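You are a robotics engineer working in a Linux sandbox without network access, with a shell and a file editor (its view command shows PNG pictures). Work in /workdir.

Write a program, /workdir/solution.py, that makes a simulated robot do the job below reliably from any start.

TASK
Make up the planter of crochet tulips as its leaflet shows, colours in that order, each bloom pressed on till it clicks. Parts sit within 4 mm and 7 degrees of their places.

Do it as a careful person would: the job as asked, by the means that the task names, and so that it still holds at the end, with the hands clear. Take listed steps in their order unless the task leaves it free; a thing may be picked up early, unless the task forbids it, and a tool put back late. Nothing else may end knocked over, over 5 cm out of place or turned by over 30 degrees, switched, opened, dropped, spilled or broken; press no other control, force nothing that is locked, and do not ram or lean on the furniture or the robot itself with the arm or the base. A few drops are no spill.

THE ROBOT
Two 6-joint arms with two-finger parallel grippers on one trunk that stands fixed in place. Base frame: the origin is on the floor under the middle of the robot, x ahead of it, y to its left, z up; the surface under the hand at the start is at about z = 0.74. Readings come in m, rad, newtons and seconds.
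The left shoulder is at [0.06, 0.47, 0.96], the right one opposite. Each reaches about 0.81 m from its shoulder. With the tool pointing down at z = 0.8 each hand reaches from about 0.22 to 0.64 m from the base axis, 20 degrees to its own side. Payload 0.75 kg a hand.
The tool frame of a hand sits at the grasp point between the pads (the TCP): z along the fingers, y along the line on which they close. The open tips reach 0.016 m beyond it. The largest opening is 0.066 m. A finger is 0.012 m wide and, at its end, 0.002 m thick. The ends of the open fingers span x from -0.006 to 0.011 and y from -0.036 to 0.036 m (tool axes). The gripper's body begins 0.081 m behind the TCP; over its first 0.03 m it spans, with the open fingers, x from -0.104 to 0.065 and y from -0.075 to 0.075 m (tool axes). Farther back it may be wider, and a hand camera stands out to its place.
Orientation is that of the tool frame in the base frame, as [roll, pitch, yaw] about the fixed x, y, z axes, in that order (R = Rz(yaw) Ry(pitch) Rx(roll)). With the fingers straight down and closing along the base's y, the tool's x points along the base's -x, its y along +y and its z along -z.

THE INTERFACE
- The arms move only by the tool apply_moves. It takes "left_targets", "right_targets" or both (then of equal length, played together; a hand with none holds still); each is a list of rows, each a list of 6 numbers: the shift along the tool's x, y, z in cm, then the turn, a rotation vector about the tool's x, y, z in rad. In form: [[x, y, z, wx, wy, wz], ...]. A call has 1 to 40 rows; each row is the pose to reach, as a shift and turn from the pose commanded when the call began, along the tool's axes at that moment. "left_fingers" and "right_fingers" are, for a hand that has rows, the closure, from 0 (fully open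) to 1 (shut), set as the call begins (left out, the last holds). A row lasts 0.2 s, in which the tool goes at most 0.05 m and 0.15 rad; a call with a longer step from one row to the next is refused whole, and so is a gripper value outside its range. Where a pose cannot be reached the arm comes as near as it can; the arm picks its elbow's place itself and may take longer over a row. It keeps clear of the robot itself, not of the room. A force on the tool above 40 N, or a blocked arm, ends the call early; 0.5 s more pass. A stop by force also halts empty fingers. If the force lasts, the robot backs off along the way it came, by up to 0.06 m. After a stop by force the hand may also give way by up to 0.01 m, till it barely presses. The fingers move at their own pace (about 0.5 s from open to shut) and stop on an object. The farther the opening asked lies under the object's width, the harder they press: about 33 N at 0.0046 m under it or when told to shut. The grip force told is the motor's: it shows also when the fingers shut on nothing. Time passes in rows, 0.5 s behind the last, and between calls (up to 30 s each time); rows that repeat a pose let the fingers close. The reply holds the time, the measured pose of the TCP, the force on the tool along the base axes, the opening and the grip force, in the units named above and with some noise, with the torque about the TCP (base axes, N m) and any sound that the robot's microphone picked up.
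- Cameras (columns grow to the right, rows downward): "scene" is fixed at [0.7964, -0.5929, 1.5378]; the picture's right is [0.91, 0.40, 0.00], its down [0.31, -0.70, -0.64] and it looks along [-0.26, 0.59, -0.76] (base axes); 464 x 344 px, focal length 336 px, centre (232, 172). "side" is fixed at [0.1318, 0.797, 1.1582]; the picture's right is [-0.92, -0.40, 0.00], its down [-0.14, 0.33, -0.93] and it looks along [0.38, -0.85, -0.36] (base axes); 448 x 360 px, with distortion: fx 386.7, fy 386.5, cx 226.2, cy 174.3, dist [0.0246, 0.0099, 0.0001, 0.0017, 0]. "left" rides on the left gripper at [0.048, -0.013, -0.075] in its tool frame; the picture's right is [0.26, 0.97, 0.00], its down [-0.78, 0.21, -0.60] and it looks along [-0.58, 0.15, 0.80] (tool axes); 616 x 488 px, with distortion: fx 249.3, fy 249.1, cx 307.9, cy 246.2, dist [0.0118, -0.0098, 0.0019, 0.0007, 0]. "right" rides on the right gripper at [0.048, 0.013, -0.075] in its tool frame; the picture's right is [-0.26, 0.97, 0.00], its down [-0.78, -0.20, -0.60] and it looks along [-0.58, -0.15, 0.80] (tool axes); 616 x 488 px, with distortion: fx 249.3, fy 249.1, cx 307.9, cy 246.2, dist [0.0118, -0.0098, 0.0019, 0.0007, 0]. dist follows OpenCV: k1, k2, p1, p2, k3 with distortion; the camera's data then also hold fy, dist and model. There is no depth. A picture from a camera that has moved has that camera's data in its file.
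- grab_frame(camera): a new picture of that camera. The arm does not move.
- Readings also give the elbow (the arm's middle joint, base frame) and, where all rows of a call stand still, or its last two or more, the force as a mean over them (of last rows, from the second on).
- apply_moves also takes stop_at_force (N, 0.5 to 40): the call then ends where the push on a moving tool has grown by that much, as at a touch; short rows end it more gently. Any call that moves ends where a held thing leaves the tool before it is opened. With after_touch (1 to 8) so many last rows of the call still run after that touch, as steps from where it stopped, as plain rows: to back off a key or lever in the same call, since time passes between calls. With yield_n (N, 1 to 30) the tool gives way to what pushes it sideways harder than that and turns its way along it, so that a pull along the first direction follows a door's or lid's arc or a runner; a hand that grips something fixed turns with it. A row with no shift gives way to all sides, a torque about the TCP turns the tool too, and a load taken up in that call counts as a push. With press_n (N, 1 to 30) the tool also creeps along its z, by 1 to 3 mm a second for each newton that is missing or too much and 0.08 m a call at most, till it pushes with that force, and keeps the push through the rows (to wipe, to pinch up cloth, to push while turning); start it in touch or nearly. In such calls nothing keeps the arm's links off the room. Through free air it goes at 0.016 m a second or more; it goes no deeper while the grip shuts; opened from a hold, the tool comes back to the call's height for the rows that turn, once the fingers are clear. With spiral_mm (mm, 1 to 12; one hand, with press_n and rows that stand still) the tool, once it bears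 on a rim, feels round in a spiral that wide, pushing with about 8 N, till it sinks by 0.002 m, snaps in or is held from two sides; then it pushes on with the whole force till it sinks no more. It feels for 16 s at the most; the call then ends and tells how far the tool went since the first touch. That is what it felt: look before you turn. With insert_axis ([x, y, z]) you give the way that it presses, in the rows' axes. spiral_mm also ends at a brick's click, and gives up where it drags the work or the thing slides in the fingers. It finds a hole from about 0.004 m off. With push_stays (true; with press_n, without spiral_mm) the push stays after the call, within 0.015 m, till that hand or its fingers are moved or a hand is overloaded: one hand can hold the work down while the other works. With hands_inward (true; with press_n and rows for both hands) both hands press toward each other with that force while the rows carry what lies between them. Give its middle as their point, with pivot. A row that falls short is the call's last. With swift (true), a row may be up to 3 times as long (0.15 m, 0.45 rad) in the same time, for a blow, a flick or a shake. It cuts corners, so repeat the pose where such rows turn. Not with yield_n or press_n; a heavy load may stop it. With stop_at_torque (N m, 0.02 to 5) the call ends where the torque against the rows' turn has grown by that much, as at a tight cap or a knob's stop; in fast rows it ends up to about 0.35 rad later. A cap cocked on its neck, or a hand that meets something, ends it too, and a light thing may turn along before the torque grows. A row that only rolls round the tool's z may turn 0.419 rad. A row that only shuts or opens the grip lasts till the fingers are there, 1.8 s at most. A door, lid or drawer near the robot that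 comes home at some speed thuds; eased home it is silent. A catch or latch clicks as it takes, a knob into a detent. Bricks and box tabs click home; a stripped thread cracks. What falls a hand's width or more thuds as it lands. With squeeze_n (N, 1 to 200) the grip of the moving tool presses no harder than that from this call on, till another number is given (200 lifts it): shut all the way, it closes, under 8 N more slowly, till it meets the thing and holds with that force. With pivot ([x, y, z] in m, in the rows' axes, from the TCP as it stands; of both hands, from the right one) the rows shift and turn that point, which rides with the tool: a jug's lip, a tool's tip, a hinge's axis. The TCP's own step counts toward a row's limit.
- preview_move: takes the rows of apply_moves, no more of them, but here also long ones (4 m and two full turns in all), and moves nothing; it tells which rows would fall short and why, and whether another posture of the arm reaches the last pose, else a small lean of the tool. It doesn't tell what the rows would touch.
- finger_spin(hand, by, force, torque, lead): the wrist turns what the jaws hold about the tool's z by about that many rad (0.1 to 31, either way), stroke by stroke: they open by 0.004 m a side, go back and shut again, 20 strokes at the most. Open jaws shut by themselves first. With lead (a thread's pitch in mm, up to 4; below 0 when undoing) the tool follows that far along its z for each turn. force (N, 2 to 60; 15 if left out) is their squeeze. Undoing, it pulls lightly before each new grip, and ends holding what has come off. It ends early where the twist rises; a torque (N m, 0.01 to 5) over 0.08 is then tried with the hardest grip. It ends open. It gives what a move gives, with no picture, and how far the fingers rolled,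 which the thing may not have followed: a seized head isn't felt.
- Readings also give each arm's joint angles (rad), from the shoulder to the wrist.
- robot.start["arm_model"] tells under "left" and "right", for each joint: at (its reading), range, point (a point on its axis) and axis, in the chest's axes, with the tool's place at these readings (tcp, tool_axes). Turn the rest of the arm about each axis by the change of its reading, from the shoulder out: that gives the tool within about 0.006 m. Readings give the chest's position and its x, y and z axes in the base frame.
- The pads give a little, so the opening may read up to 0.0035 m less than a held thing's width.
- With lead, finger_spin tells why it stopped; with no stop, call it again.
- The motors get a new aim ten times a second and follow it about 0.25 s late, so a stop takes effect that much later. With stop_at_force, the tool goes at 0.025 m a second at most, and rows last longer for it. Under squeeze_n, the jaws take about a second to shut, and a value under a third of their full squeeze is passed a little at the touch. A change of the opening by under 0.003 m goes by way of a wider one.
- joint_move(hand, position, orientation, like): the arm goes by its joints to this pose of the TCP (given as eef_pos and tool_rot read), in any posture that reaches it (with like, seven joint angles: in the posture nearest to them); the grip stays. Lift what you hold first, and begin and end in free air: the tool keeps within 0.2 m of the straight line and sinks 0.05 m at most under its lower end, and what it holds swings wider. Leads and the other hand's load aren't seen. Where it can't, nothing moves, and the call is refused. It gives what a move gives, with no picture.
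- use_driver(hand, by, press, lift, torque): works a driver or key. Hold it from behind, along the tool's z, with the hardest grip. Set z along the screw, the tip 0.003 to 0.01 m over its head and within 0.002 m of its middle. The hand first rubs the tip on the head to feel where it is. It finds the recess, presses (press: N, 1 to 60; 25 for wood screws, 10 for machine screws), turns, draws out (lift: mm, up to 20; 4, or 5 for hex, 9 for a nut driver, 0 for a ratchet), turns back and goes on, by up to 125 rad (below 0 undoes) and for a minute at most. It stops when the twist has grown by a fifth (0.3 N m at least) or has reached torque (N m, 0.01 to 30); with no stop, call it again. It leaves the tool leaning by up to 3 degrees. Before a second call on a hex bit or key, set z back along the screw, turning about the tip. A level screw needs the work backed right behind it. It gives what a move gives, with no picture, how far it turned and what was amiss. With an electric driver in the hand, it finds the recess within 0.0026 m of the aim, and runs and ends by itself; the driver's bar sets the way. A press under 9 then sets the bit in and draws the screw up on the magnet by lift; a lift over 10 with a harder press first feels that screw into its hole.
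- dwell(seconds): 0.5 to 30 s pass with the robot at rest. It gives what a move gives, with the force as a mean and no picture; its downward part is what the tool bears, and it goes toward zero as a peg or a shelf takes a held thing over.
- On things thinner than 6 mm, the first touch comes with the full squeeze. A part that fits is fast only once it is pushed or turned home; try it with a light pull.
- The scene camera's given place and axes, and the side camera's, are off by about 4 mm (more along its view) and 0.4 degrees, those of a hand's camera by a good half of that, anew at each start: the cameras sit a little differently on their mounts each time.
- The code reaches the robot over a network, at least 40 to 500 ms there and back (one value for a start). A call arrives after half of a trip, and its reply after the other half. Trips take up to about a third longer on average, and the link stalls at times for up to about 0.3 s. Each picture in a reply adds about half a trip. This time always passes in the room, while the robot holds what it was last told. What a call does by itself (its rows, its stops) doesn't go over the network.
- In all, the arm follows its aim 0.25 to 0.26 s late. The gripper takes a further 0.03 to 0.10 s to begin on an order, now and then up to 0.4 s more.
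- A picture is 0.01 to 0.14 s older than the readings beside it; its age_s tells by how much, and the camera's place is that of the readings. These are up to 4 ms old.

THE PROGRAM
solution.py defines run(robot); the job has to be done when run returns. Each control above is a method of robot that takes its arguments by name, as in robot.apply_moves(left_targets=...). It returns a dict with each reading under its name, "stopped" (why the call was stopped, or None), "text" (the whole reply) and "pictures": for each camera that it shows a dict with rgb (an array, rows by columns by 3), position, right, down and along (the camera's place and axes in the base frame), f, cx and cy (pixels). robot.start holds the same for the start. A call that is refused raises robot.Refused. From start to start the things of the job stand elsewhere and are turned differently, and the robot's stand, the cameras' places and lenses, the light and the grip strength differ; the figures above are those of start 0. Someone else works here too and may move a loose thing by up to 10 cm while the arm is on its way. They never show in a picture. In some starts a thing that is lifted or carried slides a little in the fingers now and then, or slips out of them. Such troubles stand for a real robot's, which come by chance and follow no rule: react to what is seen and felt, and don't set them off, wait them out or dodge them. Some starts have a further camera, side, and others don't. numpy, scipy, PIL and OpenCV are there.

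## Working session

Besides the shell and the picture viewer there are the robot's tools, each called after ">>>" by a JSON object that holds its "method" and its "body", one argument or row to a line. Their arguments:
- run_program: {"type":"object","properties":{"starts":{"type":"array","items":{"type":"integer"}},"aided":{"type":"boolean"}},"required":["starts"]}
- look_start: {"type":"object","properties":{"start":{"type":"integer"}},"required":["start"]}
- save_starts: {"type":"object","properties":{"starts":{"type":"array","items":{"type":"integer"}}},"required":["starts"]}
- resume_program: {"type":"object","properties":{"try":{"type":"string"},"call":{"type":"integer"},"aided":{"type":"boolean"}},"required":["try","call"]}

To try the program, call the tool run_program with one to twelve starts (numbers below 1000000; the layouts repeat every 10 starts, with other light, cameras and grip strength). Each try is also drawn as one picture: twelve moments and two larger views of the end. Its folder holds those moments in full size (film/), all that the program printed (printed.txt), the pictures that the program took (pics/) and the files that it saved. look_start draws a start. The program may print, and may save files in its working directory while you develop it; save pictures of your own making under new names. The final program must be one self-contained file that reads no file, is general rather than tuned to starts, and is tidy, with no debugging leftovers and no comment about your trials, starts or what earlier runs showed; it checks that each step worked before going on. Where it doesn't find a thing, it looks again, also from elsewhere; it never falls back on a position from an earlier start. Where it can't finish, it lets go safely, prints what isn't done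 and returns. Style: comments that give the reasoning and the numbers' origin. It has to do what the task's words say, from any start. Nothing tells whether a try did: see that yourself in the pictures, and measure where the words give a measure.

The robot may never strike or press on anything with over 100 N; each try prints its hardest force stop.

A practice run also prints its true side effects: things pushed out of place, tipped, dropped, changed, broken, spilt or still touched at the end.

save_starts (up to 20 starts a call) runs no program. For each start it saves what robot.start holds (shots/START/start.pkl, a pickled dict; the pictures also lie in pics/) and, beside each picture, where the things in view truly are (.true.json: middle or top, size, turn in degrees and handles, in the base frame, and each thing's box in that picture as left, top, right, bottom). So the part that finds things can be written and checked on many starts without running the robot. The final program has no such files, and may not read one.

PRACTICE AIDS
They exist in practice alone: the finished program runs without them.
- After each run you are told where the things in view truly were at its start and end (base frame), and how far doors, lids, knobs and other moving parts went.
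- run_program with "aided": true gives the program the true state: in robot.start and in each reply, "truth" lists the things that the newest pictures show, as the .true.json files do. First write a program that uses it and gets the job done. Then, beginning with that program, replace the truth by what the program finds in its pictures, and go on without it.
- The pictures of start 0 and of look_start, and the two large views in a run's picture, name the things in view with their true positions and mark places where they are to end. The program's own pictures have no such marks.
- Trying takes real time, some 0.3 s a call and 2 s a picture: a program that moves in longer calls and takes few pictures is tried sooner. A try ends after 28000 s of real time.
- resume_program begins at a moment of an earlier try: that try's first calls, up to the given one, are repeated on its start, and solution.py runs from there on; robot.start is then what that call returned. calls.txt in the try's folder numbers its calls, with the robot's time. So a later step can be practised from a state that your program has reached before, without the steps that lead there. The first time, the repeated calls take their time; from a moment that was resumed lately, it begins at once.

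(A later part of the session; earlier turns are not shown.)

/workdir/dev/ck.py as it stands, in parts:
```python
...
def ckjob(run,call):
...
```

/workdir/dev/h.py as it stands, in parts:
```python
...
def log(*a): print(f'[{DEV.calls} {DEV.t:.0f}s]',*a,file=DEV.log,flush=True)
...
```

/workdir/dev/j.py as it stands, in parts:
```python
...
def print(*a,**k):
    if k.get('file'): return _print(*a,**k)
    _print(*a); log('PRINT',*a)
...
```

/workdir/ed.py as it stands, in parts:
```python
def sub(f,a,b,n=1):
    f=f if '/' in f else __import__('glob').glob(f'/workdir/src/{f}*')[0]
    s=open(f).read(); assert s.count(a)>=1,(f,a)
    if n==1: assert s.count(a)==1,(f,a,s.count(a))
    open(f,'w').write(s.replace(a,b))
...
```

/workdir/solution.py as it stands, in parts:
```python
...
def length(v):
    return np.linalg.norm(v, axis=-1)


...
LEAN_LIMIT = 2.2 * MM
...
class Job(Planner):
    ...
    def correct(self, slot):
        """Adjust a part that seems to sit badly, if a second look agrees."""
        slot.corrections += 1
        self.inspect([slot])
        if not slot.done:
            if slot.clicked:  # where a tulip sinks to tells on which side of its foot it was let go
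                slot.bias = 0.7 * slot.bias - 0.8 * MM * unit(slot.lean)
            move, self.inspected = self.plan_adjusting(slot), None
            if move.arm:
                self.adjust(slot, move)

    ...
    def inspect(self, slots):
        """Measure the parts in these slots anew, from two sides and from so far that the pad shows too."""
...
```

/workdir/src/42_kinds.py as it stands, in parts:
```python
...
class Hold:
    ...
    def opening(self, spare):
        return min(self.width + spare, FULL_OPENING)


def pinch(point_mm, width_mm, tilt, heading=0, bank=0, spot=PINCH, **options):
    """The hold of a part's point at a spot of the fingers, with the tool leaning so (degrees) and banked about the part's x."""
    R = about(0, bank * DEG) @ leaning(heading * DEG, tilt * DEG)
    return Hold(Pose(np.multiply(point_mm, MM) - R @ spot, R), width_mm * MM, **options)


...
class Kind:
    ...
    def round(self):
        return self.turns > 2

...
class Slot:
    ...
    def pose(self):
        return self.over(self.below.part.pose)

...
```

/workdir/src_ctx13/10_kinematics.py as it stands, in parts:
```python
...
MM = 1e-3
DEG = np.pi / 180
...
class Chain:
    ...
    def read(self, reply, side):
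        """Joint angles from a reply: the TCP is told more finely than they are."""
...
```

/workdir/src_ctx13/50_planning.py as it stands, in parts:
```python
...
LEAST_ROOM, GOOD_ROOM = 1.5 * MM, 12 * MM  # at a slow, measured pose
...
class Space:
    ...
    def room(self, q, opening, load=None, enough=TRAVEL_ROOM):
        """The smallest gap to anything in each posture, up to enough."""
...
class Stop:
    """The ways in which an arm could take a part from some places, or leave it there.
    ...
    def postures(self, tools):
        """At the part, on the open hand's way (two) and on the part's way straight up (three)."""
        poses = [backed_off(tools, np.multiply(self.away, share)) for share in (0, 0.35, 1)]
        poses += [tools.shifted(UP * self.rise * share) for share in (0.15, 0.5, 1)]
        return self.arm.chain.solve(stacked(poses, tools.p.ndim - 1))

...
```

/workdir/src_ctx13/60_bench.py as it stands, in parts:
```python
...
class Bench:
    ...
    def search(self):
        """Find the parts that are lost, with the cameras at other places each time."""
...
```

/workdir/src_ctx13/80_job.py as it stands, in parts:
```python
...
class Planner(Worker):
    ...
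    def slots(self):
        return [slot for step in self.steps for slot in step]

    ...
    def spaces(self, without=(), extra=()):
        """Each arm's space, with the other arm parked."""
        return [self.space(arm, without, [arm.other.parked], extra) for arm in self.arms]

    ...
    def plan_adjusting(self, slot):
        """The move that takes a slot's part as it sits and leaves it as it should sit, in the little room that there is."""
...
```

```bash
cd /workdir; cat > dev/leanstat.py <<'E'
import re,glob,numpy as np
for f in sorted(glob.glob('/workdir/runs/05[0-9]_start*/log.txt')):
    S={}
    for l in open(f):
        m=re.search(r'CHECK (\d+) (\w+) bloom (\S+) (True|False) \[([^\]]*)\]',l)
        if m:
            v=np.array(m.group(5).split(),float); S.setdefault(m.group(2),[]).append('%.1f'%np.hypot(*v[:2]))
        m=re.search(r'MOVE adjust \d+ (\w+) bloom',l)
        if m: S.setdefault(m.group(1),[]).append('ADJ')
    for k,v in S.items():
        if any(x=='ADJ' or float(x)>=2.0 for x in v): print(f.split('/')[-2],k,' '.join(v))
E
python3 dev/leanstat.py | cut -c1-150; grep -n "class Slot" -A62 src/80_job.py | cut -c1-160; grep -n "bloom" src/42_kinds.py | cut -c1-200
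```

```text
051_start119 purple 1.6 1.8 2.2
051_start122 white 1.7 2.6 3.2 ADJ 1.3 2.9 3.0 ADJ 1.0 2.4 2.4 ADJ 1.3 1.6 1.3
051_start122 pink 2.5 1.9 1.6 0.5 0.6 0.7 0.1
051_start123 white 1.3 1.8 2.6 2.4 ADJ 1.1 1.3 0.8 1.4 1.2 1.0
051_start123 pink 1.2 3.8 4.9 ADJ 1.9 5.0 4.6 ADJ 1.8 5.0 5.0 ADJ 4.4 6.0 ADJ 1.4 4.6 4.3 ADJ 1.3 4.1 4.3 ADJ 1.0 3.2 3.7
051_start125 pink 2.1 3.6 2.4 ADJ 3.5 4.0 ADJ 1.3 0.4 1.0
051_start126 red 2.1 0.8 2.4 2.3 ADJ 2.8 0.5 0.6 1.0
051_start126 yellow 3.0 2.6 ADJ 3.5 4.7 ADJ 0.3 0.4 3.7 0.3 0.6 0.1
051_start126 pink 2.6 1.6 1.5 1.6 2.1
051_start127 yellow 1.6 3.6 3.6 ADJ 1.8 4.1 3.8 ADJ 0.5 0.4 0.9
051_start127 white 0.6 2.4 2.0 2.0 2.1 1.6
051_start127 pink 0.7 2.3 0.9 0.9 0.9 0.8
051_start128 yellow 2.3 3.6 ADJ 0.9 0.1 1.3 0.6 0.4 1.2
051_start128 white 0.6 2.2 4.1 ADJ 1.5 2.1 0.2 2.0
051_start128 pink 1.4 2.0 3.0 2.7 ADJ 0.5 0.3 1.6
051_start130 yellow 2.5 3.5 ADJ 0.1 0.5 0.6 1.3
051_start130 pink 3.6 4.5 ADJ 3.9 4.0 ADJ 0.8 0.8 1.9
054_start132 pink 3.1 4.9 ADJ 3.6 5.6 ADJ 1.9 0.4 0.7
054_start133 yellow 3.5 0.6 0.7 2.8 0.3
054_start133 white 0.7 0.1 2.1
054_start134 yellow 0.8 2.6 3.4 ADJ 1.7 3.3 2.4 ADJ 2.2 3.8 ADJ 4.0 3.0 ADJ 0.6 0.4 0.4 0.5
054_start134 purple 4.1 2.7 ADJ 0.9 0.2 0.3 0.2 0.4 0.6
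054_start136 purple 1.4 2.5 2.6 ADJ 1.3 0.3 0.5 0.0
054_start136 white 2.0 0.9 1.2 1.6 0.9
054_start136 pink 6.1 4.4 ADJ 1.8 2.6 1.7 2.6 2.5 ADJ 0.9 1.6 0.9
054_start139 purple 1.5 2.5 2.7 ADJ 1.4 1.0 0.2 0.4 1.6 0.2
054_start139 white 2.1 3.2 2.9 ADJ 0.2 2.3 2.3 ADJ 3.2 3.2 ADJ 0.9 2.8 2.8 ADJ 1.7 2.9 3.2 ADJ 2.1 1.1 0.6
054_start140 yellow 2.6 3.8 ADJ 0.6 0.5 0.4 0.5
056_start141 white 2.1 0.3 0.2 0.3
056_start141 pink 1.6 3.1 3.0 ADJ 0.9 0.9 0.5
056_start142 yellow 2.5 3.1 ADJ 0.0 0.6 0.4 0.5 0.4 0.0 0.1
056_start142 purple 1.8 3.0 3.8 ADJ 1.7 2.4 2.5 ADJ 2.1 1.1 0.2 0.4
056_start142 white 0.5 2.5 3.1 ADJ 0.2 1.6 2.5 2.3 ADJ 1.4 0.7 0.8
056_start142 pink 3.5 3.1 ADJ 1.2 1.7 0.3 0.9 0.5 0.7
056_start143 white 1.1 3.5 0.7 0.9 0.5
056_start143 pink 2.4 5.0 ADJ 0.9 1.7 0.4 0.7
056_start144 yellow 0.7 4.2 3.6 ADJ 2.7 1.6 1.1 0.8
056_start145 yellow 1.9 3.9 3.8 ADJ 1.7 1.1 0.5
056_start147 yellow 2.0 4.8 5.6 ADJ 3.9 3.1 ADJ 3.7 4.1 ADJ 1.9 2.5 2.2 ADJ 0.7 0.2 1.2 1.1
056_start147 purple 2.8 2.6 ADJ 2.3 1.6 1.5 0.7 0.6 0.5 0.5
056_start150 yellow 1.7 3.6 4.2 ADJ 3.6 3.4 ADJ 2.1 2.4 2.7 ADJ 0.5 1.1 1.7 1.6 0.4
056_start150 white 1.1 2.0 1.8 2.0 1.7 2.3 1.3 2.0
056_start150 pink 1.2 2.0 0.8 1.4 2.5 2.6 ADJ 1.1 5.1 4.2 ADJ 1.6 1.4
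059_start149 red 0.7 2.7 2.9 ADJ 0.8 1.1 1.8
059_start151 purple 1.0 3.0 3.5 ADJ 2.6 1.9 2.3 1.3 2.4 1.4
059_start152 red 0.8 2.4 2.2 1.1 0.6
059_start152 white 0.8 2.1 3.1 3.5 ADJ 0.4 2.1
059_start153 yellow 2.7 3.5 ADJ 1.5 0.8 0.3 0.8 0.3 0.7
059_start153 purple 2.3 1.1 0.4 0.7 0.3 0.8
059_start153 white 2.1 1.9 3.4 2.8 ADJ 1.2 1.0 0.8
059_start153 pink 1.5 3.1 3.4 ADJ 2.9 0.6 0.7 0.9 0.9
059_start154 white 1.0 1.5 2.0
059_start155 purple 3.5 2.0 2.8 3.2 3.0 3.1 2.9 3.0 3.1 3.0 3.4 3.8
059_start156 red 0.5 1.0 2.3 0.7
059_start156 yellow 2.5 1.3 0.4 1.9
059_start156 pink 4.0 5.2 ADJ 2.3 4.1 ADJ 2.7 3.6 ADJ 2.4 2.1 2.2 1.9 1.1
059_start158 yellow 1.8 4.1 3.8 ADJ 2.6 3.6 ADJ 1.3 0.4 0.4
059_start158 purple 1.1 2.3 2.3 ADJ 1.1 1.1 0.6
059_start160 white 2.8 0.6 0.6 1.4
129:BLOOM_KINDS = {colour: Kind(colour + " bloom", shape, 24, [UPRIGHT, lying(shape, 20), lying(shape, 20, UP)],
188:    bias: np.ndarray = field(default_factory=lambda: np.zeros(2))  # a bloom is let go so far from plumb
```

```bash
cd /workdir; cat dev/at.py | cut -c1-220 | head -30; cat dev/why.py | cut -c1-220 | head -30; sed -n 1,200p src/42_kinds.py | cut -c1-170
```

```text
# at.py RUN x y z half firstview lastview : crops of a world point in the nearest views
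exec(open('/workdir/lib.py').read())
link,V,st=load(sys.argv[1]); c=np.array(list(map(float,sys.argv[2:5]))); half=float(sys.argv[5]); a,b=int(sys.argv[6]),int(sys.argv[7]); n=int(sys.argv[8]) if len(sys.argv)>8 else 8
def inside(v):
    u=v.project(c); return 30<u[0]<586 and 30<u[1]<458 and v.labels_at(u[None])[0]!=COLOUR['hidden']
I=sorted([i for i in range(len(V))[a:b] if inside(V[i])],key=lambda i:length(V[i].pose.p-c))[:n]
mont([crop(V[i],[],300,c=c,half=half,lab=l) for l in ((0,1) if os.environ.get('L') else (0,)) for i in I],4,labels=[str(i) for i in I]*2)
print(len(V),I)
exec(open('/workdir/dev/ck.py').read())
def why(b,part,holds,n=6):
    for space in b.spaces([part]):
        s=Stop(space,part.kind,part.pose[None],holds); arm=space.arm
        fin=np.argwhere(np.isfinite(s.cost)); print(arm.side,'finite before room',len(fin))
        for w in sorted(map(tuple,fin),key=lambda w:s.cost[w])[:n]:
            c=s.cost[w]; s.check(w); t=s.places[w[:2]]@holds[w[2]].tool
            print('   ',w[1:],'h%d t%d'%(np.arctan2(t.R[1,2],t.R[0,2])/DEG,np.arccos(-t.R[2,2])/DEG),holds[w[2]].tool.place(PINCH)/MM,'%.1f -> %.1f'%(c,s.cost[w]))
if __name__=='__main__':
    b=ckjob('049_start104',233); p=b.pad; print(p.pose.p,yaw_of(p.pose)/DEG)
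    why(b,p,PAD_KIND.holds)
    arm=b.arms[1]
    for h in PAD_KIND.holds:
      for t in PAD_KIND.turned(p.pose[None])[0]@h.tool:
        q=arm.chain.solve(t); 
        if h.tilt in(10,25) and abs(h.tool.place(PINCH)[0])>.05: print(h.tool.place(PINCH)/MM,h.tilt,'h%d'%(np.arctan2(t.R[1,2],t.R[0,2])/DEG),q,'strain %.1f trunk %.0f'%(arm.chain.strain(q),off_trunk(t)/MM))


# ----------------------------------------------------------------------------
# The kinds of parts: how they may lie, be held and be fitted
# ----------------------------------------------------------------------------

PINCH = np.array([2, 0, 7]) * MM  # the middle of the fingers' pads, in the tool frame
FINGERTIP = np.array([-1, 0, 14.7]) * MM  # and a spot near their corner, for a stem that lies on the table
UPRIGHT = standing(0, 0, z=0)


@dataclass
class Hold:
    tool: Pose  # in the part's frame
    width: float  # what the opening reads
    dislike: float = 0.0
    fits: bool = True  # false if it serves only to move the part about on the table
    squeeze: float = FULL_SQUEEZE
    rough: bool = False  # true if the part may turn as the jaws shut, so that its width is not known

    @property
    def tilt(self):
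        return round(np.arccos(-self.tool.R[2, 2]) / DEG)

    def opening(self, spare):
        return min(self.width + spare, FULL_OPENING)


def pinch(point_mm, width_mm, tilt, heading=0, bank=0, spot=PINCH, **options):
    """The hold of a part's point at a spot of the fingers, with the tool leaning so (degrees) and banked about the part's x."""
    R = about(0, bank * DEG) @ leaning(heading * DEG, tilt * DEG)
    return Hold(Pose(np.multiply(point_mm, MM) - R @ spot, R), width_mm * MM, **options)


def lying(shape, middle_mm, down=(1, 0, 0)):
    """The pose in which a shape lies on the face that is met going down from its centre of mass."""
    faces = ConvexHull(shape.corners).equations
    closing = np.maximum(faces[:, :3] @ down, 1e-9)
    face = faces[np.argmin(-(faces @ [0, 0, middle_mm * MM, 1]) / closing)]
    return Pose(-face[3] * UP, swing(face[:3], -UP))


@dataclass(eq=False)
class Kind:
    name: str
    shape: Solid
    turns: int  # in how many turns about its z it looks the same (24 stands for round)
    rests: list  # its poses on the table, the usual one first
    holds: list = ()
    fallen_holds: list = ()  # further ones for a part that has fallen over
    seat: float = 0.0  # height of its foot over the origin of what takes it
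    depth: float = 0.0  # how far it slides from the first touch to the seat
    drop: float = 0.0  # the last of that way, which it falls by itself
    gap: float = 14 * MM  # it is measured so far above its opening: clear of it, yet close to it in the pictures
    force: float = 0.0  # the push (N) that seats it
    clicks: bool = False
    sway: tuple = (1.5, 4, 1)  # degrees by which it may turn in the fingers: most about the line on which they close
    tips: np.ndarray = field(default_factory=lambda: np.zeros((1, 3)))  # the points that must hit the opening
    aim: float = 0.5 * MM  # and how well: a third of their play
    bank: float = 26.7  # degrees by which the line between the jaws may slope
    lift: float = 30 * MM  # how far it is lifted straight up when it is picked
    approach: tuple = (50 * MM, 10 * MM)  # the open hand comes from so far above and behind
    resting_cost: float = 2.5  # a rest on the table is worth avoiding as much as a strained posture

    @property
    def round(self):
        return self.turns > 2

    def turned(self, pose):
        """All poses in which the part looks as it does in pose; for a lying one, the first has y level."""
        up = pose.R[..., 2, :]
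        first = np.arctan2(up[..., 1], up[..., 0]) * self.round * (np.abs(up[..., 2]) < 0.9)
        angles = first[..., None] + 2 * np.pi * np.arange(self.turns) / self.turns
        return Pose(pose.p[..., None, :], pose.R[..., None, :, :]) @ standing(0, 0, angles, 0)

    def like(self, pose, model):
        """The pose that looks like pose and is nearest to model."""
        if self.round:
            return Pose(pose.p, swing(model.R[:, 2], pose.R[:, 2]) @ model.R)
        poses = self.turned(pose)
        return poses[np.argmax(poses.R[:, :, 0] @ model.R[:, 0])]


# Seats and depths: the planter's floor is 8 mm thick and its rim 46 mm high; the
# pad's holes are 36.5 mm deep; a stem is 135 mm long, the last 12 mm being its pin.
# The pad is let go before the fingers meet the rim; a high pinch gets it out again. The
# fingers must lean by 40 degrees or more to keep the hand off a stem that rises above them.
# A part that has fallen over is taken with any tilt; below 0, the camera is on the other side.
FALLEN_TILTS = (75, 90, -90, -105, -120, -135)
PLANTER_KIND = Kind("planter", PLANTER, 2, [UPRIGHT],
                    [pinch((along, wall, 38), 7.8, tilt, heading, dislike=(along / 45) ** 2)
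                     for along in range(-100, 101, 20) for wall in (-34.6, 34.6)
                     for tilt in (15, 30, 40) for heading in (0, 180)], lift=0)
RACK_KIND = Kind("rack", RACK, 2, [UPRIGHT])
# A pad that has fallen on its side or its back is turned over by standing it on its end.
PAD_KIND = Kind("pad", PAD, 2, [UPRIGHT] + [lying(PAD, 40, down) for down in np.eye(3)],
                [pinch((along, 0, height), 57.8, tilt, dislike=(along / 30) ** 2 + (height - 42) / 8)
                 for along in range(20, -81, -20) for height, tilt in ((42, 10), (42, 25), (42, 36), (49, 45), (50.5, 25))],
                [pinch((along, y, z), width, tilt, bank=bank, dislike=(along / 30) ** 2, fits=False)
                 for along in (0, -20, -40) for tilt in (25, 36)
                 for y, z, width, bank in ((0, 10, 57.8, 180), (-19, 26, 52, 90), (19, 26, 52, -90))],
                seat=8 * MM, depth=38 * MM, drop=11 * MM, gap=60 * MM,  # nearer, it would hide the planter
                force=6, tips=np.array([(-140, 0, 0), (140, 0, 0)]) * MM, aim=0.9 * MM,
                bank=45)  # a dropped one may lean on the planter
STEM_KIND = Kind("stem", STEM, 24, [UPRIGHT.shifted(6 * MM * UP), lying(STEM, 60)],
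                 [pinch((0, 0, height), 5.6, tilt, dislike=(height - 54) / 40 + max(tilt - 45, 0) / 25)
                  for height in (54, 70) for tilt in (38, 45, 53, 62)],
                 [pinch((0, 0, 68), 5.6, tilt, spot=FINGERTIP, fits=0 < tilt < 75) for tilt in (45, 55, 65) + FALLEN_TILTS],
                 seat=16 * MM, depth=36.5 * MM, force=5, lift=45 * MM, approach=(10 * MM, 45 * MM), resting_cost=12)
# A leaf pair's sleeve can be pinched only with the blades between the jaws. One that
# faces the wrong way for that is first moved by a blade, which slopes by 22 degrees.
# The sleeve has facets, and a hard squeeze would roll it from an edge onto one of them.
# The fingers' corners reach 12 mm below the pinch, and must stay off the flange.
LEAVES_KIND = Kind("leaf pair", LEAVES, 2, [UPRIGHT, lying(LEAVES, 24)],
                   [pinch((0, 0, 19), 17.8, tilt, 90 + askew, dislike=abs(askew) / 12, squeeze=12)
                    for tilt in (10, 25, 36, 40, 45, 52) for askew in (0, -12, 12) if tilt > 10 or not askew]
                   + [pinch((near, 17.5, 46), 2.5, tilt, heading, -22, dislike=0.5, fits=False)
                      for tilt in (45, 55, 65, 72) for heading, near in ((0, -2.5), (180, 2.5))],
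                   [pinch((near * np.sign(tilt), 17.5, 46), 2.5, tilt, heading, -22, dislike=0.5, fits=False)
                    for tilt in FALLEN_TILTS[1:] for heading, near in ((0, -2.5), (180, 2.5))],
                   seat=36.5 * MM, depth=98.5 * MM, force=4, sway=(1.5, 4, 8), aim=0.8 * MM, approach=(50 * MM, 25 * MM))
BLADE_TIPS = [pinch((0, -30, 68), 14, tilt, 90 + askew, dislike=abs(askew) / 30, squeeze=LIGHT_SQUEEZE, rough=True)
              for tilt in (36, 45, 55) for askew in (0, -15, 15, -30, 30)]
TOADSTOOL_KIND = Kind("toadstool", TOADSTOOL, 24, [UPRIGHT, lying(TOADSTOOL, 40), lying(TOADSTOOL, 40, UP)],
                      [pinch((0, 0, 45.5), 32.5, tilt, dislike=abs(tilt - 45) / 100)
                       for tilt in (10, 25, 35, 45, 55, 65)],
                      [pinch((0, 0, 45.5), 32.5, tilt, dislike=0.3, fits=False) for tilt in FALLEN_TILTS + (-150,)],
                      seat=32.5 * MM, depth=20 * MM, force=5, resting_cost=4)
BLOOM_KINDS = {colour: Kind(colour + " bloom", shape, 24, [UPRIGHT, lying(shape, 20), lying(shape, 20, UP)],
                            [pinch((0, 0, 24), 33, tilt, dislike=abs(tilt - 35) / 100)
                             for tilt in (10, 25, 35, 45, 52)]
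                            + [pinch((0, 0, 28), 33, tilt, heading, dislike=0.3) for tilt in (56, 62) for heading in (0, 7.5)],
                            [pinch((0, 0, 22), 33, tilt, dislike=0.3, fits=False) for tilt in FALLEN_TILTS]
                            + [pinch((0, 0, 20), 39.5, 0, bank=bank, dislike=1, fits=False) for bank in (-90, 90)],  # end to end
                            seat=123 * MM, depth=12 * MM, force=14, clicks=True, aim=0.7 * MM,
                            sway=(0.7, 1, 1))  # its outline is too round to tell more
               for colour, shape in BLOOMS.items()}


def leftward(pose):
    """The planter or the pad turned end for end if need be, so that its first hole is on the robot's left."""
    return pose @ standing(0, 0, np.pi * (pose.R[..., 1, 0] < 0), 0)


@dataclass(eq=False)
class Part:
    kind: Kind
    pose: Pose = None  # where it was last seen
    lost: bool = True
    fitted: bool = False
    misses: int = 0  # how often a hand has failed to take it or to put it in

    @property
    def holds(self):
        return [*self.kind.holds, *(self.kind.fallen_holds if self.pose.R[2, 2] < 0.9 else ())]

    @property
    def skin(self):
        return self.pose.place(self.kind.shape.skin)

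    def covers(self, points, swell):
        """Whether each point is inside the part, or within swell of it."""
        shape, points = self.kind.shape, self.pose.local(points)
        near = length(points - shape.middle) < shape.radius + swell
        near[near] = shape.gap(points[near]) < swell
        return near

    def met(self, eye, rays, swell=0.0):
        """How far along each ray from eye the part is met (inf if it is missed)."""
        shape, eye, rays = self.kind.shape, self.pose.local(eye), rays @ self.pose.R
        met, to_middle = np.full(len(rays), np.inf), shape.middle - eye
        near = to_middle @ to_middle - (rays @ to_middle) ** 2 < (shape.radius + swell) ** 2
        if near.any():
            met[near] = shape.entries(eye, rays[near], swell).min(1)
        return met


@dataclass(eq=False)
class Slot:
    """A place in the finished planter: on the part in the slot below, shifted by offset."""
    kind: Kind
    below: object = None
    offset: tuple = (0, 0, 0)
    part: Part = None
    tries: int = 0  # to put a part in
    corrections: int = 0  # of a part that was in
    clicked: bool = False
    bias: np.ndarray = field(default_factory=lambda: np.zeros(2))  # a bloom is let go so far from plumb
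    done: bool = False  # its part has been seen to sit well

    @property
    def settled(self):
        """Whether it is done, or as good as eight corrections could make it."""
        return self.done or self.part is not None and self.corrections >= 8

    def over(self, pose):
        return pose @ standing(*self.offset[:2], z=self.kind.seat + self.offset[2])

    @property
    def depth(self):
```

```bash
cd /workdir; export OMP_NUM_THREADS=1 OPENBLAS_NUM_THREADS=1; cat dev/ck.py | cut -c1-200; cat > dev/x2.py <<'E'
exec(open('/workdir/dev/ck.py').read())
import sys
b=ckjob(sys.argv[1],int(sys.argv[2]))
for k in range(11,16):
    slot=b.slots[k]; part=slot.part
    m=b.plan_adjusting(slot)
    if m.arm:
        t=m.source@m.hold.tool; print(k,slot.kind.name,m.arm.side,'%.1f'%m.cost,'h%d t%d'%(np.arctan2(t.R[1,2],t.R[0,2])/DEG,m.hold.tilt)); continue
    print(k,slot.kind.name,'NONE')
    holds=[h for h in slot.kind.holds if h.fits]
    for space in b.spaces([part]):
        s=Stop(space,part.kind,part.pose[None],holds,rise=0); arm=space.arm
        fin=np.argwhere(np.isfinite(s.cost)); print(arm.side,'finite before room',len(fin))
        out=[]
        for w in map(tuple,fin):
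            t=s.places[w[:2]]@holds[w[2]].tool; q=s.postures(t)
            r=space.room(q[:3],holds[w[2]].opening(s.spare),enough=GOOD_ROOM)
            out.append((-r.min(),'h%d t%d'%(np.arctan2(t.R[1,2],t.R[0,2])/DEG,np.arccos(-t.R[2,2])/DEG),np.round(r/MM,1),'%.1f'%s.cost[w]))
        for o in sorted(out,key=lambda o:o[0])[:8]: print('   ',*o[1:])
E
python3 dev/x2.py 059_start155 954 2>&1 | tail -40
```

```text
# offline Job from a checkpoint: b=ckjob('043_start5',352)
exec(open('/workdir/lib.py').read())
def ckjob(run,call):
    d=pickle.load(open(rundir(run)+f'/ck{call}.pkl','rb')); b=Job(types.SimpleNamespace(start=d['start'])); s=d['state']
    for a,x in zip(b.arms,s['arms']):
        for k in('trim','aim','aim_known','grey','finger_pixels'): setattr(a,k,x[k])
        a.chain.errors=x['errors']; a.chain.anchor=Pose(*x['anchor']); a.grip=x['grip'] and Pose(*x['grip']); a.held=None if x['held'] is None else b.parts[x['held']]
        a.q=2*a.aim-a.aims(a.aim)
    for p,(pose,f,l) in zip(b.parts,s['parts']): p.pose=pose and Pose(*pose); p.fitted=f; p.lost=l
    b.clutter.seen_through=s['seen'].astype(int)[-len(b.clutter.cells):]; e=s['extra']
    b.lay_out(e['colours']); b.path=e['path'] and Pose(*e['path']); b.decided=e['decided']
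    for x,(k,done) in zip(b.slots,e['slots']): x.part=None if k is None else b.parts[k]; x.done=done; x.clicked=x.kind.clicks and k is not None
    for a,h in zip(b.arms,e['holds']): a.hold=h and Hold(Pose(*h[0]),h[1],fits=h[2])
    return b
11 red bloom left 0.1 h-77 t45
12 yellow bloom left 0.3 h-47 t35
13 purple bloom NONE
left finite before room 48
    h-91 t45 [1.1 6.7 9.2] 1.3
    h-10 t57 [-2.3  4.3 12. ] 0.0
    h-10 t63 [-2.7  3.7 12. ] 0.0
    h-17 t63 [-3.1  3.3 12. ] 0.0
    h-76 t36 [-3.4 -0.2 10.2] 0.8
    h-17 t57 [-3.4  3.2 12. ] 0.0
    h-17 t53 [-4.6  2.1 12. ] 0.0
    h-17 t46 [-5.   1.9 12. ] 0.0
right finite before room 48
    h40 t35 [ 2.8  8.5 12. ] 0.1
    h55 t34 [-1.2 10.3 12. ] 0.2
    h70 t34 [-1.4  8.6 12. ] 0.5
    h25 t35 [-1.9  5.1 12. ] 0.2
    h-10 t57 [-2.3  4.3 12. ] 1.3
    h41 t45 [-2.6  2.7 12. ] 0.1
    h-10 t63 [-2.7  3.7 12. ] 0.7
    h41 t52 [-5.8 -1.1 11.5] 0.8
14 white bloom left 0.7 h-24 t56
15 pink bloom right 0.0 h71 t35
```

```bash
cd /workdir; export OMP_NUM_THREADS=1 OPENBLAS_NUM_THREADS=1; cat > dev/x3.py <<'E'
exec(open('/workdir/dev/ck.py').read())
import sys
runs=sorted(glob.glob('/workdir/runs/059_start*'))+sorted(glob.glob('/workdir/runs/056_start*'))
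for r in runs:
    cks=sorted(int(f.split('/ck')[1][:-4]) for f in glob.glob(r+'/ck*.pkl'))
    b=ckjob(os.path.basename(r),cks[-1]); o=[]
    for k in range(11,16):
        slot=b.slots[k]
        if not slot.part: continue
        base=list(slot.kind.holds); x=[]
        for extra in ([],[pinch((0,0,28),33,t,h,dislike=.3) for t in (25,35,45) for h in (0,7.5)]):
            slot.kind.holds=base+extra
            m=b.plan_adjusting(slot); x.append('%.1f'%m.cost)
        slot.kind.holds=base; o.append('/'.join(x))
    print(os.path.basename(r),*o,flush=True)
E
time python3 dev/x3.py 2>&1 | tail -40; grep -n "BLOOM\b\|def bloom\|BLOOMS" src/17_shapes.py | cut -c1-200; grep -n "BLOOMS" -B6 -A6 src/17_shapes.py | cut -c1-170
```

```text
059_start149 0.0/0.0 0.0/0.0 0.2/0.2 0.2/0.2 0.0/0.0
059_start151 0.0/0.0 0.0/0.0 1.3/0.8 0.7/0.7 0.3/0.3
059_start152 2.0/2.0 0.0/0.0 0.3/0.3 0.3/0.3 0.0/0.0
059_start153 0.0/0.0 0.0/0.0 0.5/0.5 0.6/0.6 0.0/0.0
059_start154 0.0/0.0 0.0/0.0 0.2/0.2 0.3/0.3 0.0/0.0
059_start155 0.1/0.1 0.6/0.5 inf/3.7 0.7/0.7 0.0/0.0
059_start156 1.6/1.6 0.3/0.3 inf/6.8 1.4/1.1 0.0/0.0
059_start157 0.0/0.0 0.0/0.0 0.3/0.3 0.3/0.3 0.0/0.0
059_start158 0.0/0.0 0.0/0.0 0.4/0.3 0.3/0.3 0.0/0.0
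059_start160 0.0/0.0 0.0/0.0 0.4/0.4 0.6/0.6 0.0/0.0
056_start129
056_start141 0.0/0.0 0.0/0.0 0.5/0.5 0.6/0.6 0.1/0.1
056_start142 1.8/1.8 0.0/0.0 0.3/0.3 0.3/0.3 0.0/0.0
056_start143 0.0/0.0 0.0/0.0 0.5/0.5 0.6/0.6 0.0/0.0
056_start144 0.0/0.0 0.0/0.0 0.2/0.2 0.2/0.2 0.0/0.0
056_start145 0.2/0.2 0.1/0.1 inf/4.0 0.8/0.8 0.0/0.0
056_start146 1.2/1.2 0.2/0.2 inf/6.0 1.3/0.9 0.0/0.0
056_start147 0.0/0.0 0.0/0.0 0.3/0.3 0.3/0.3 0.0/0.0
056_start148 0.0/0.0 0.0/0.0 0.3/0.3 0.3/0.3 0.0/0.0
056_start150 0.0/0.0 0.1/0.1 0.4/0.4 0.6/0.6 0.1/0.1
127:BLOOMS = {colour: Solid([(colour + " green", lathe((9.5, 0.7), (13.9, 5), (14.8, 7))),
121-LEAVES = Solid([("green", corners)
122-                for corners in [lathe((10.5, 0), (12, 1.3), (12, 5.8)), lathe((9.2, 5.8), (9.2, 26.3))] + blades()])
123-TOADSTOOL = Solid([("wood", lathe((1.75, 0), (3.25, 7), (3.25, 20), sides=12)),
124-                   ("white dark", lathe((9.3, 20.5), (9.5, 24), (8.1, 41.5))),
125-                   ("red", lathe((15.8, 41.5), (17, 43), (16.4, 50), (11.6, 56), (2.5, 59)))],
126-                  underside="white clay other")  # cream, with a thin red rim that blurs to other hues
127:BLOOMS = {colour: Solid([(colour + " green", lathe((9.5, 0.7), (13.9, 5), (14.8, 7))),
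128-                         (colour + " dark" * (colour == "white"),  # white yarn looks dark in the hand's shadow
129-                          lathe((14.8, 7), (16, 10), (16.9, 16), (17.2, 22), (16.5, 29), (15.4, 35), (14, 40)))])
130-          for colour in ("red", "yellow", "purple", "white", "pink")}
131-
132-# The hand in the tool frame. FINGER is the one on the +y side with the jaws shut.
133-FINGER = Solid([("", block((-1, 10), (0, 2), (16, 8)) + block((-26, 27), (3, 29), (-45, -81)))])
real	1m0.593s
user	0m58.420s
sys	0m0.338s
```

```bash
cd /workdir; export OMP_NUM_THREADS=1 OPENBLAS_NUM_THREADS=1; sed -n 200,240p src/42_kinds.py; cp -r src src_ctx14; python3 - <<'E'
from ed import *
sub('42',"""+ [pinch((0, 0, 28), 33, tilt, heading, dislike=0.3) for tilt in (56, 62) for heading in (0, 7.5)],""",
"""+ [pinch((0, 0, 28), 33, tilt, heading, dislike=0.3)  # higher, to clear its neighbours
                               for tilt in (25, 35, 45, 56, 62) for heading in (0, 7.5)],""")
sub('85',"""        slot.corrections += 1
        self.inspect([slot])
        if not slot.done:
""","""        slot.corrections += 1
        lean = slot.lean
        self.inspect([slot])
        if slot.clicked and length(lean + slot.lean) / 2 > LEAN_LIMIT:  # between its neighbours it is harder to mend
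            slot.done = False
        if not slot.done:
""")
E
./build.py; time python3 dev/dry.py 5 2>&1 | cut -c1-900; wc solution.py; grep -n "truth\|DEV\|pickle\|open(" solution.py | head
```

```text
    def depth(self):
        return self.kind.depth - self.offset[2]

    @property
    def hover(self):
        return self.depth + self.kind.gap

    @property
    def pose(self):
        return self.over(self.below.part.pose)

    @property
    def plumb(self):
        """Its pose if no stem leans."""
        return self.over(self.below.pose) if self.below.kind is STEM_KIND else self.pose

    @property
    def lean(self):
        """How far its part's middle is from plumb."""
        return (self.part.pose.place(self.kind.shape.middle) - self.plumb.p)[:2]

    def planned(self, site):
        """Its pose with the planter at site."""
        return self.over(self.below.planned(site)) if self.below else site
5 site [52,-1,73] 7s pa>[65,-39]:R3.5 DRAG:R0.8@-19[52,-1,73] pa:R1.2 (27,94) (34,64) st:L0.4 (21,100) st:L0.5 (26,85) st:L0.4 (21,100) st:L0.5 (26,84) st:L0.0 (26,84) le:L1.7 (21,100) le:L1.8 (21,115) le>[30,11]:L4.3 le:R1.2 (26,65) le>[64,35]:L4.5 le:L1.4 (26,100) le>[65,28]:L5.4 le:L1.3 (17,115) (20,89) (20,59) (20,89) re:R2.9 (17,110) ye:L0.0 (21,114) pu:R0.2 (21,94) wh:R0.0 (21,109) pi:R0.0 (21,109) (20,74) (25,74) (20,89) to:R0.2 (21,95) (20,74) (25,74) (20,89) DONE 52s
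  2905  18941 152159 solution.py
150:# The arm's kinematics, and how its readings differ from the truth
real	0m53.064s
user	0m48.727s
sys	0m2.884s
```

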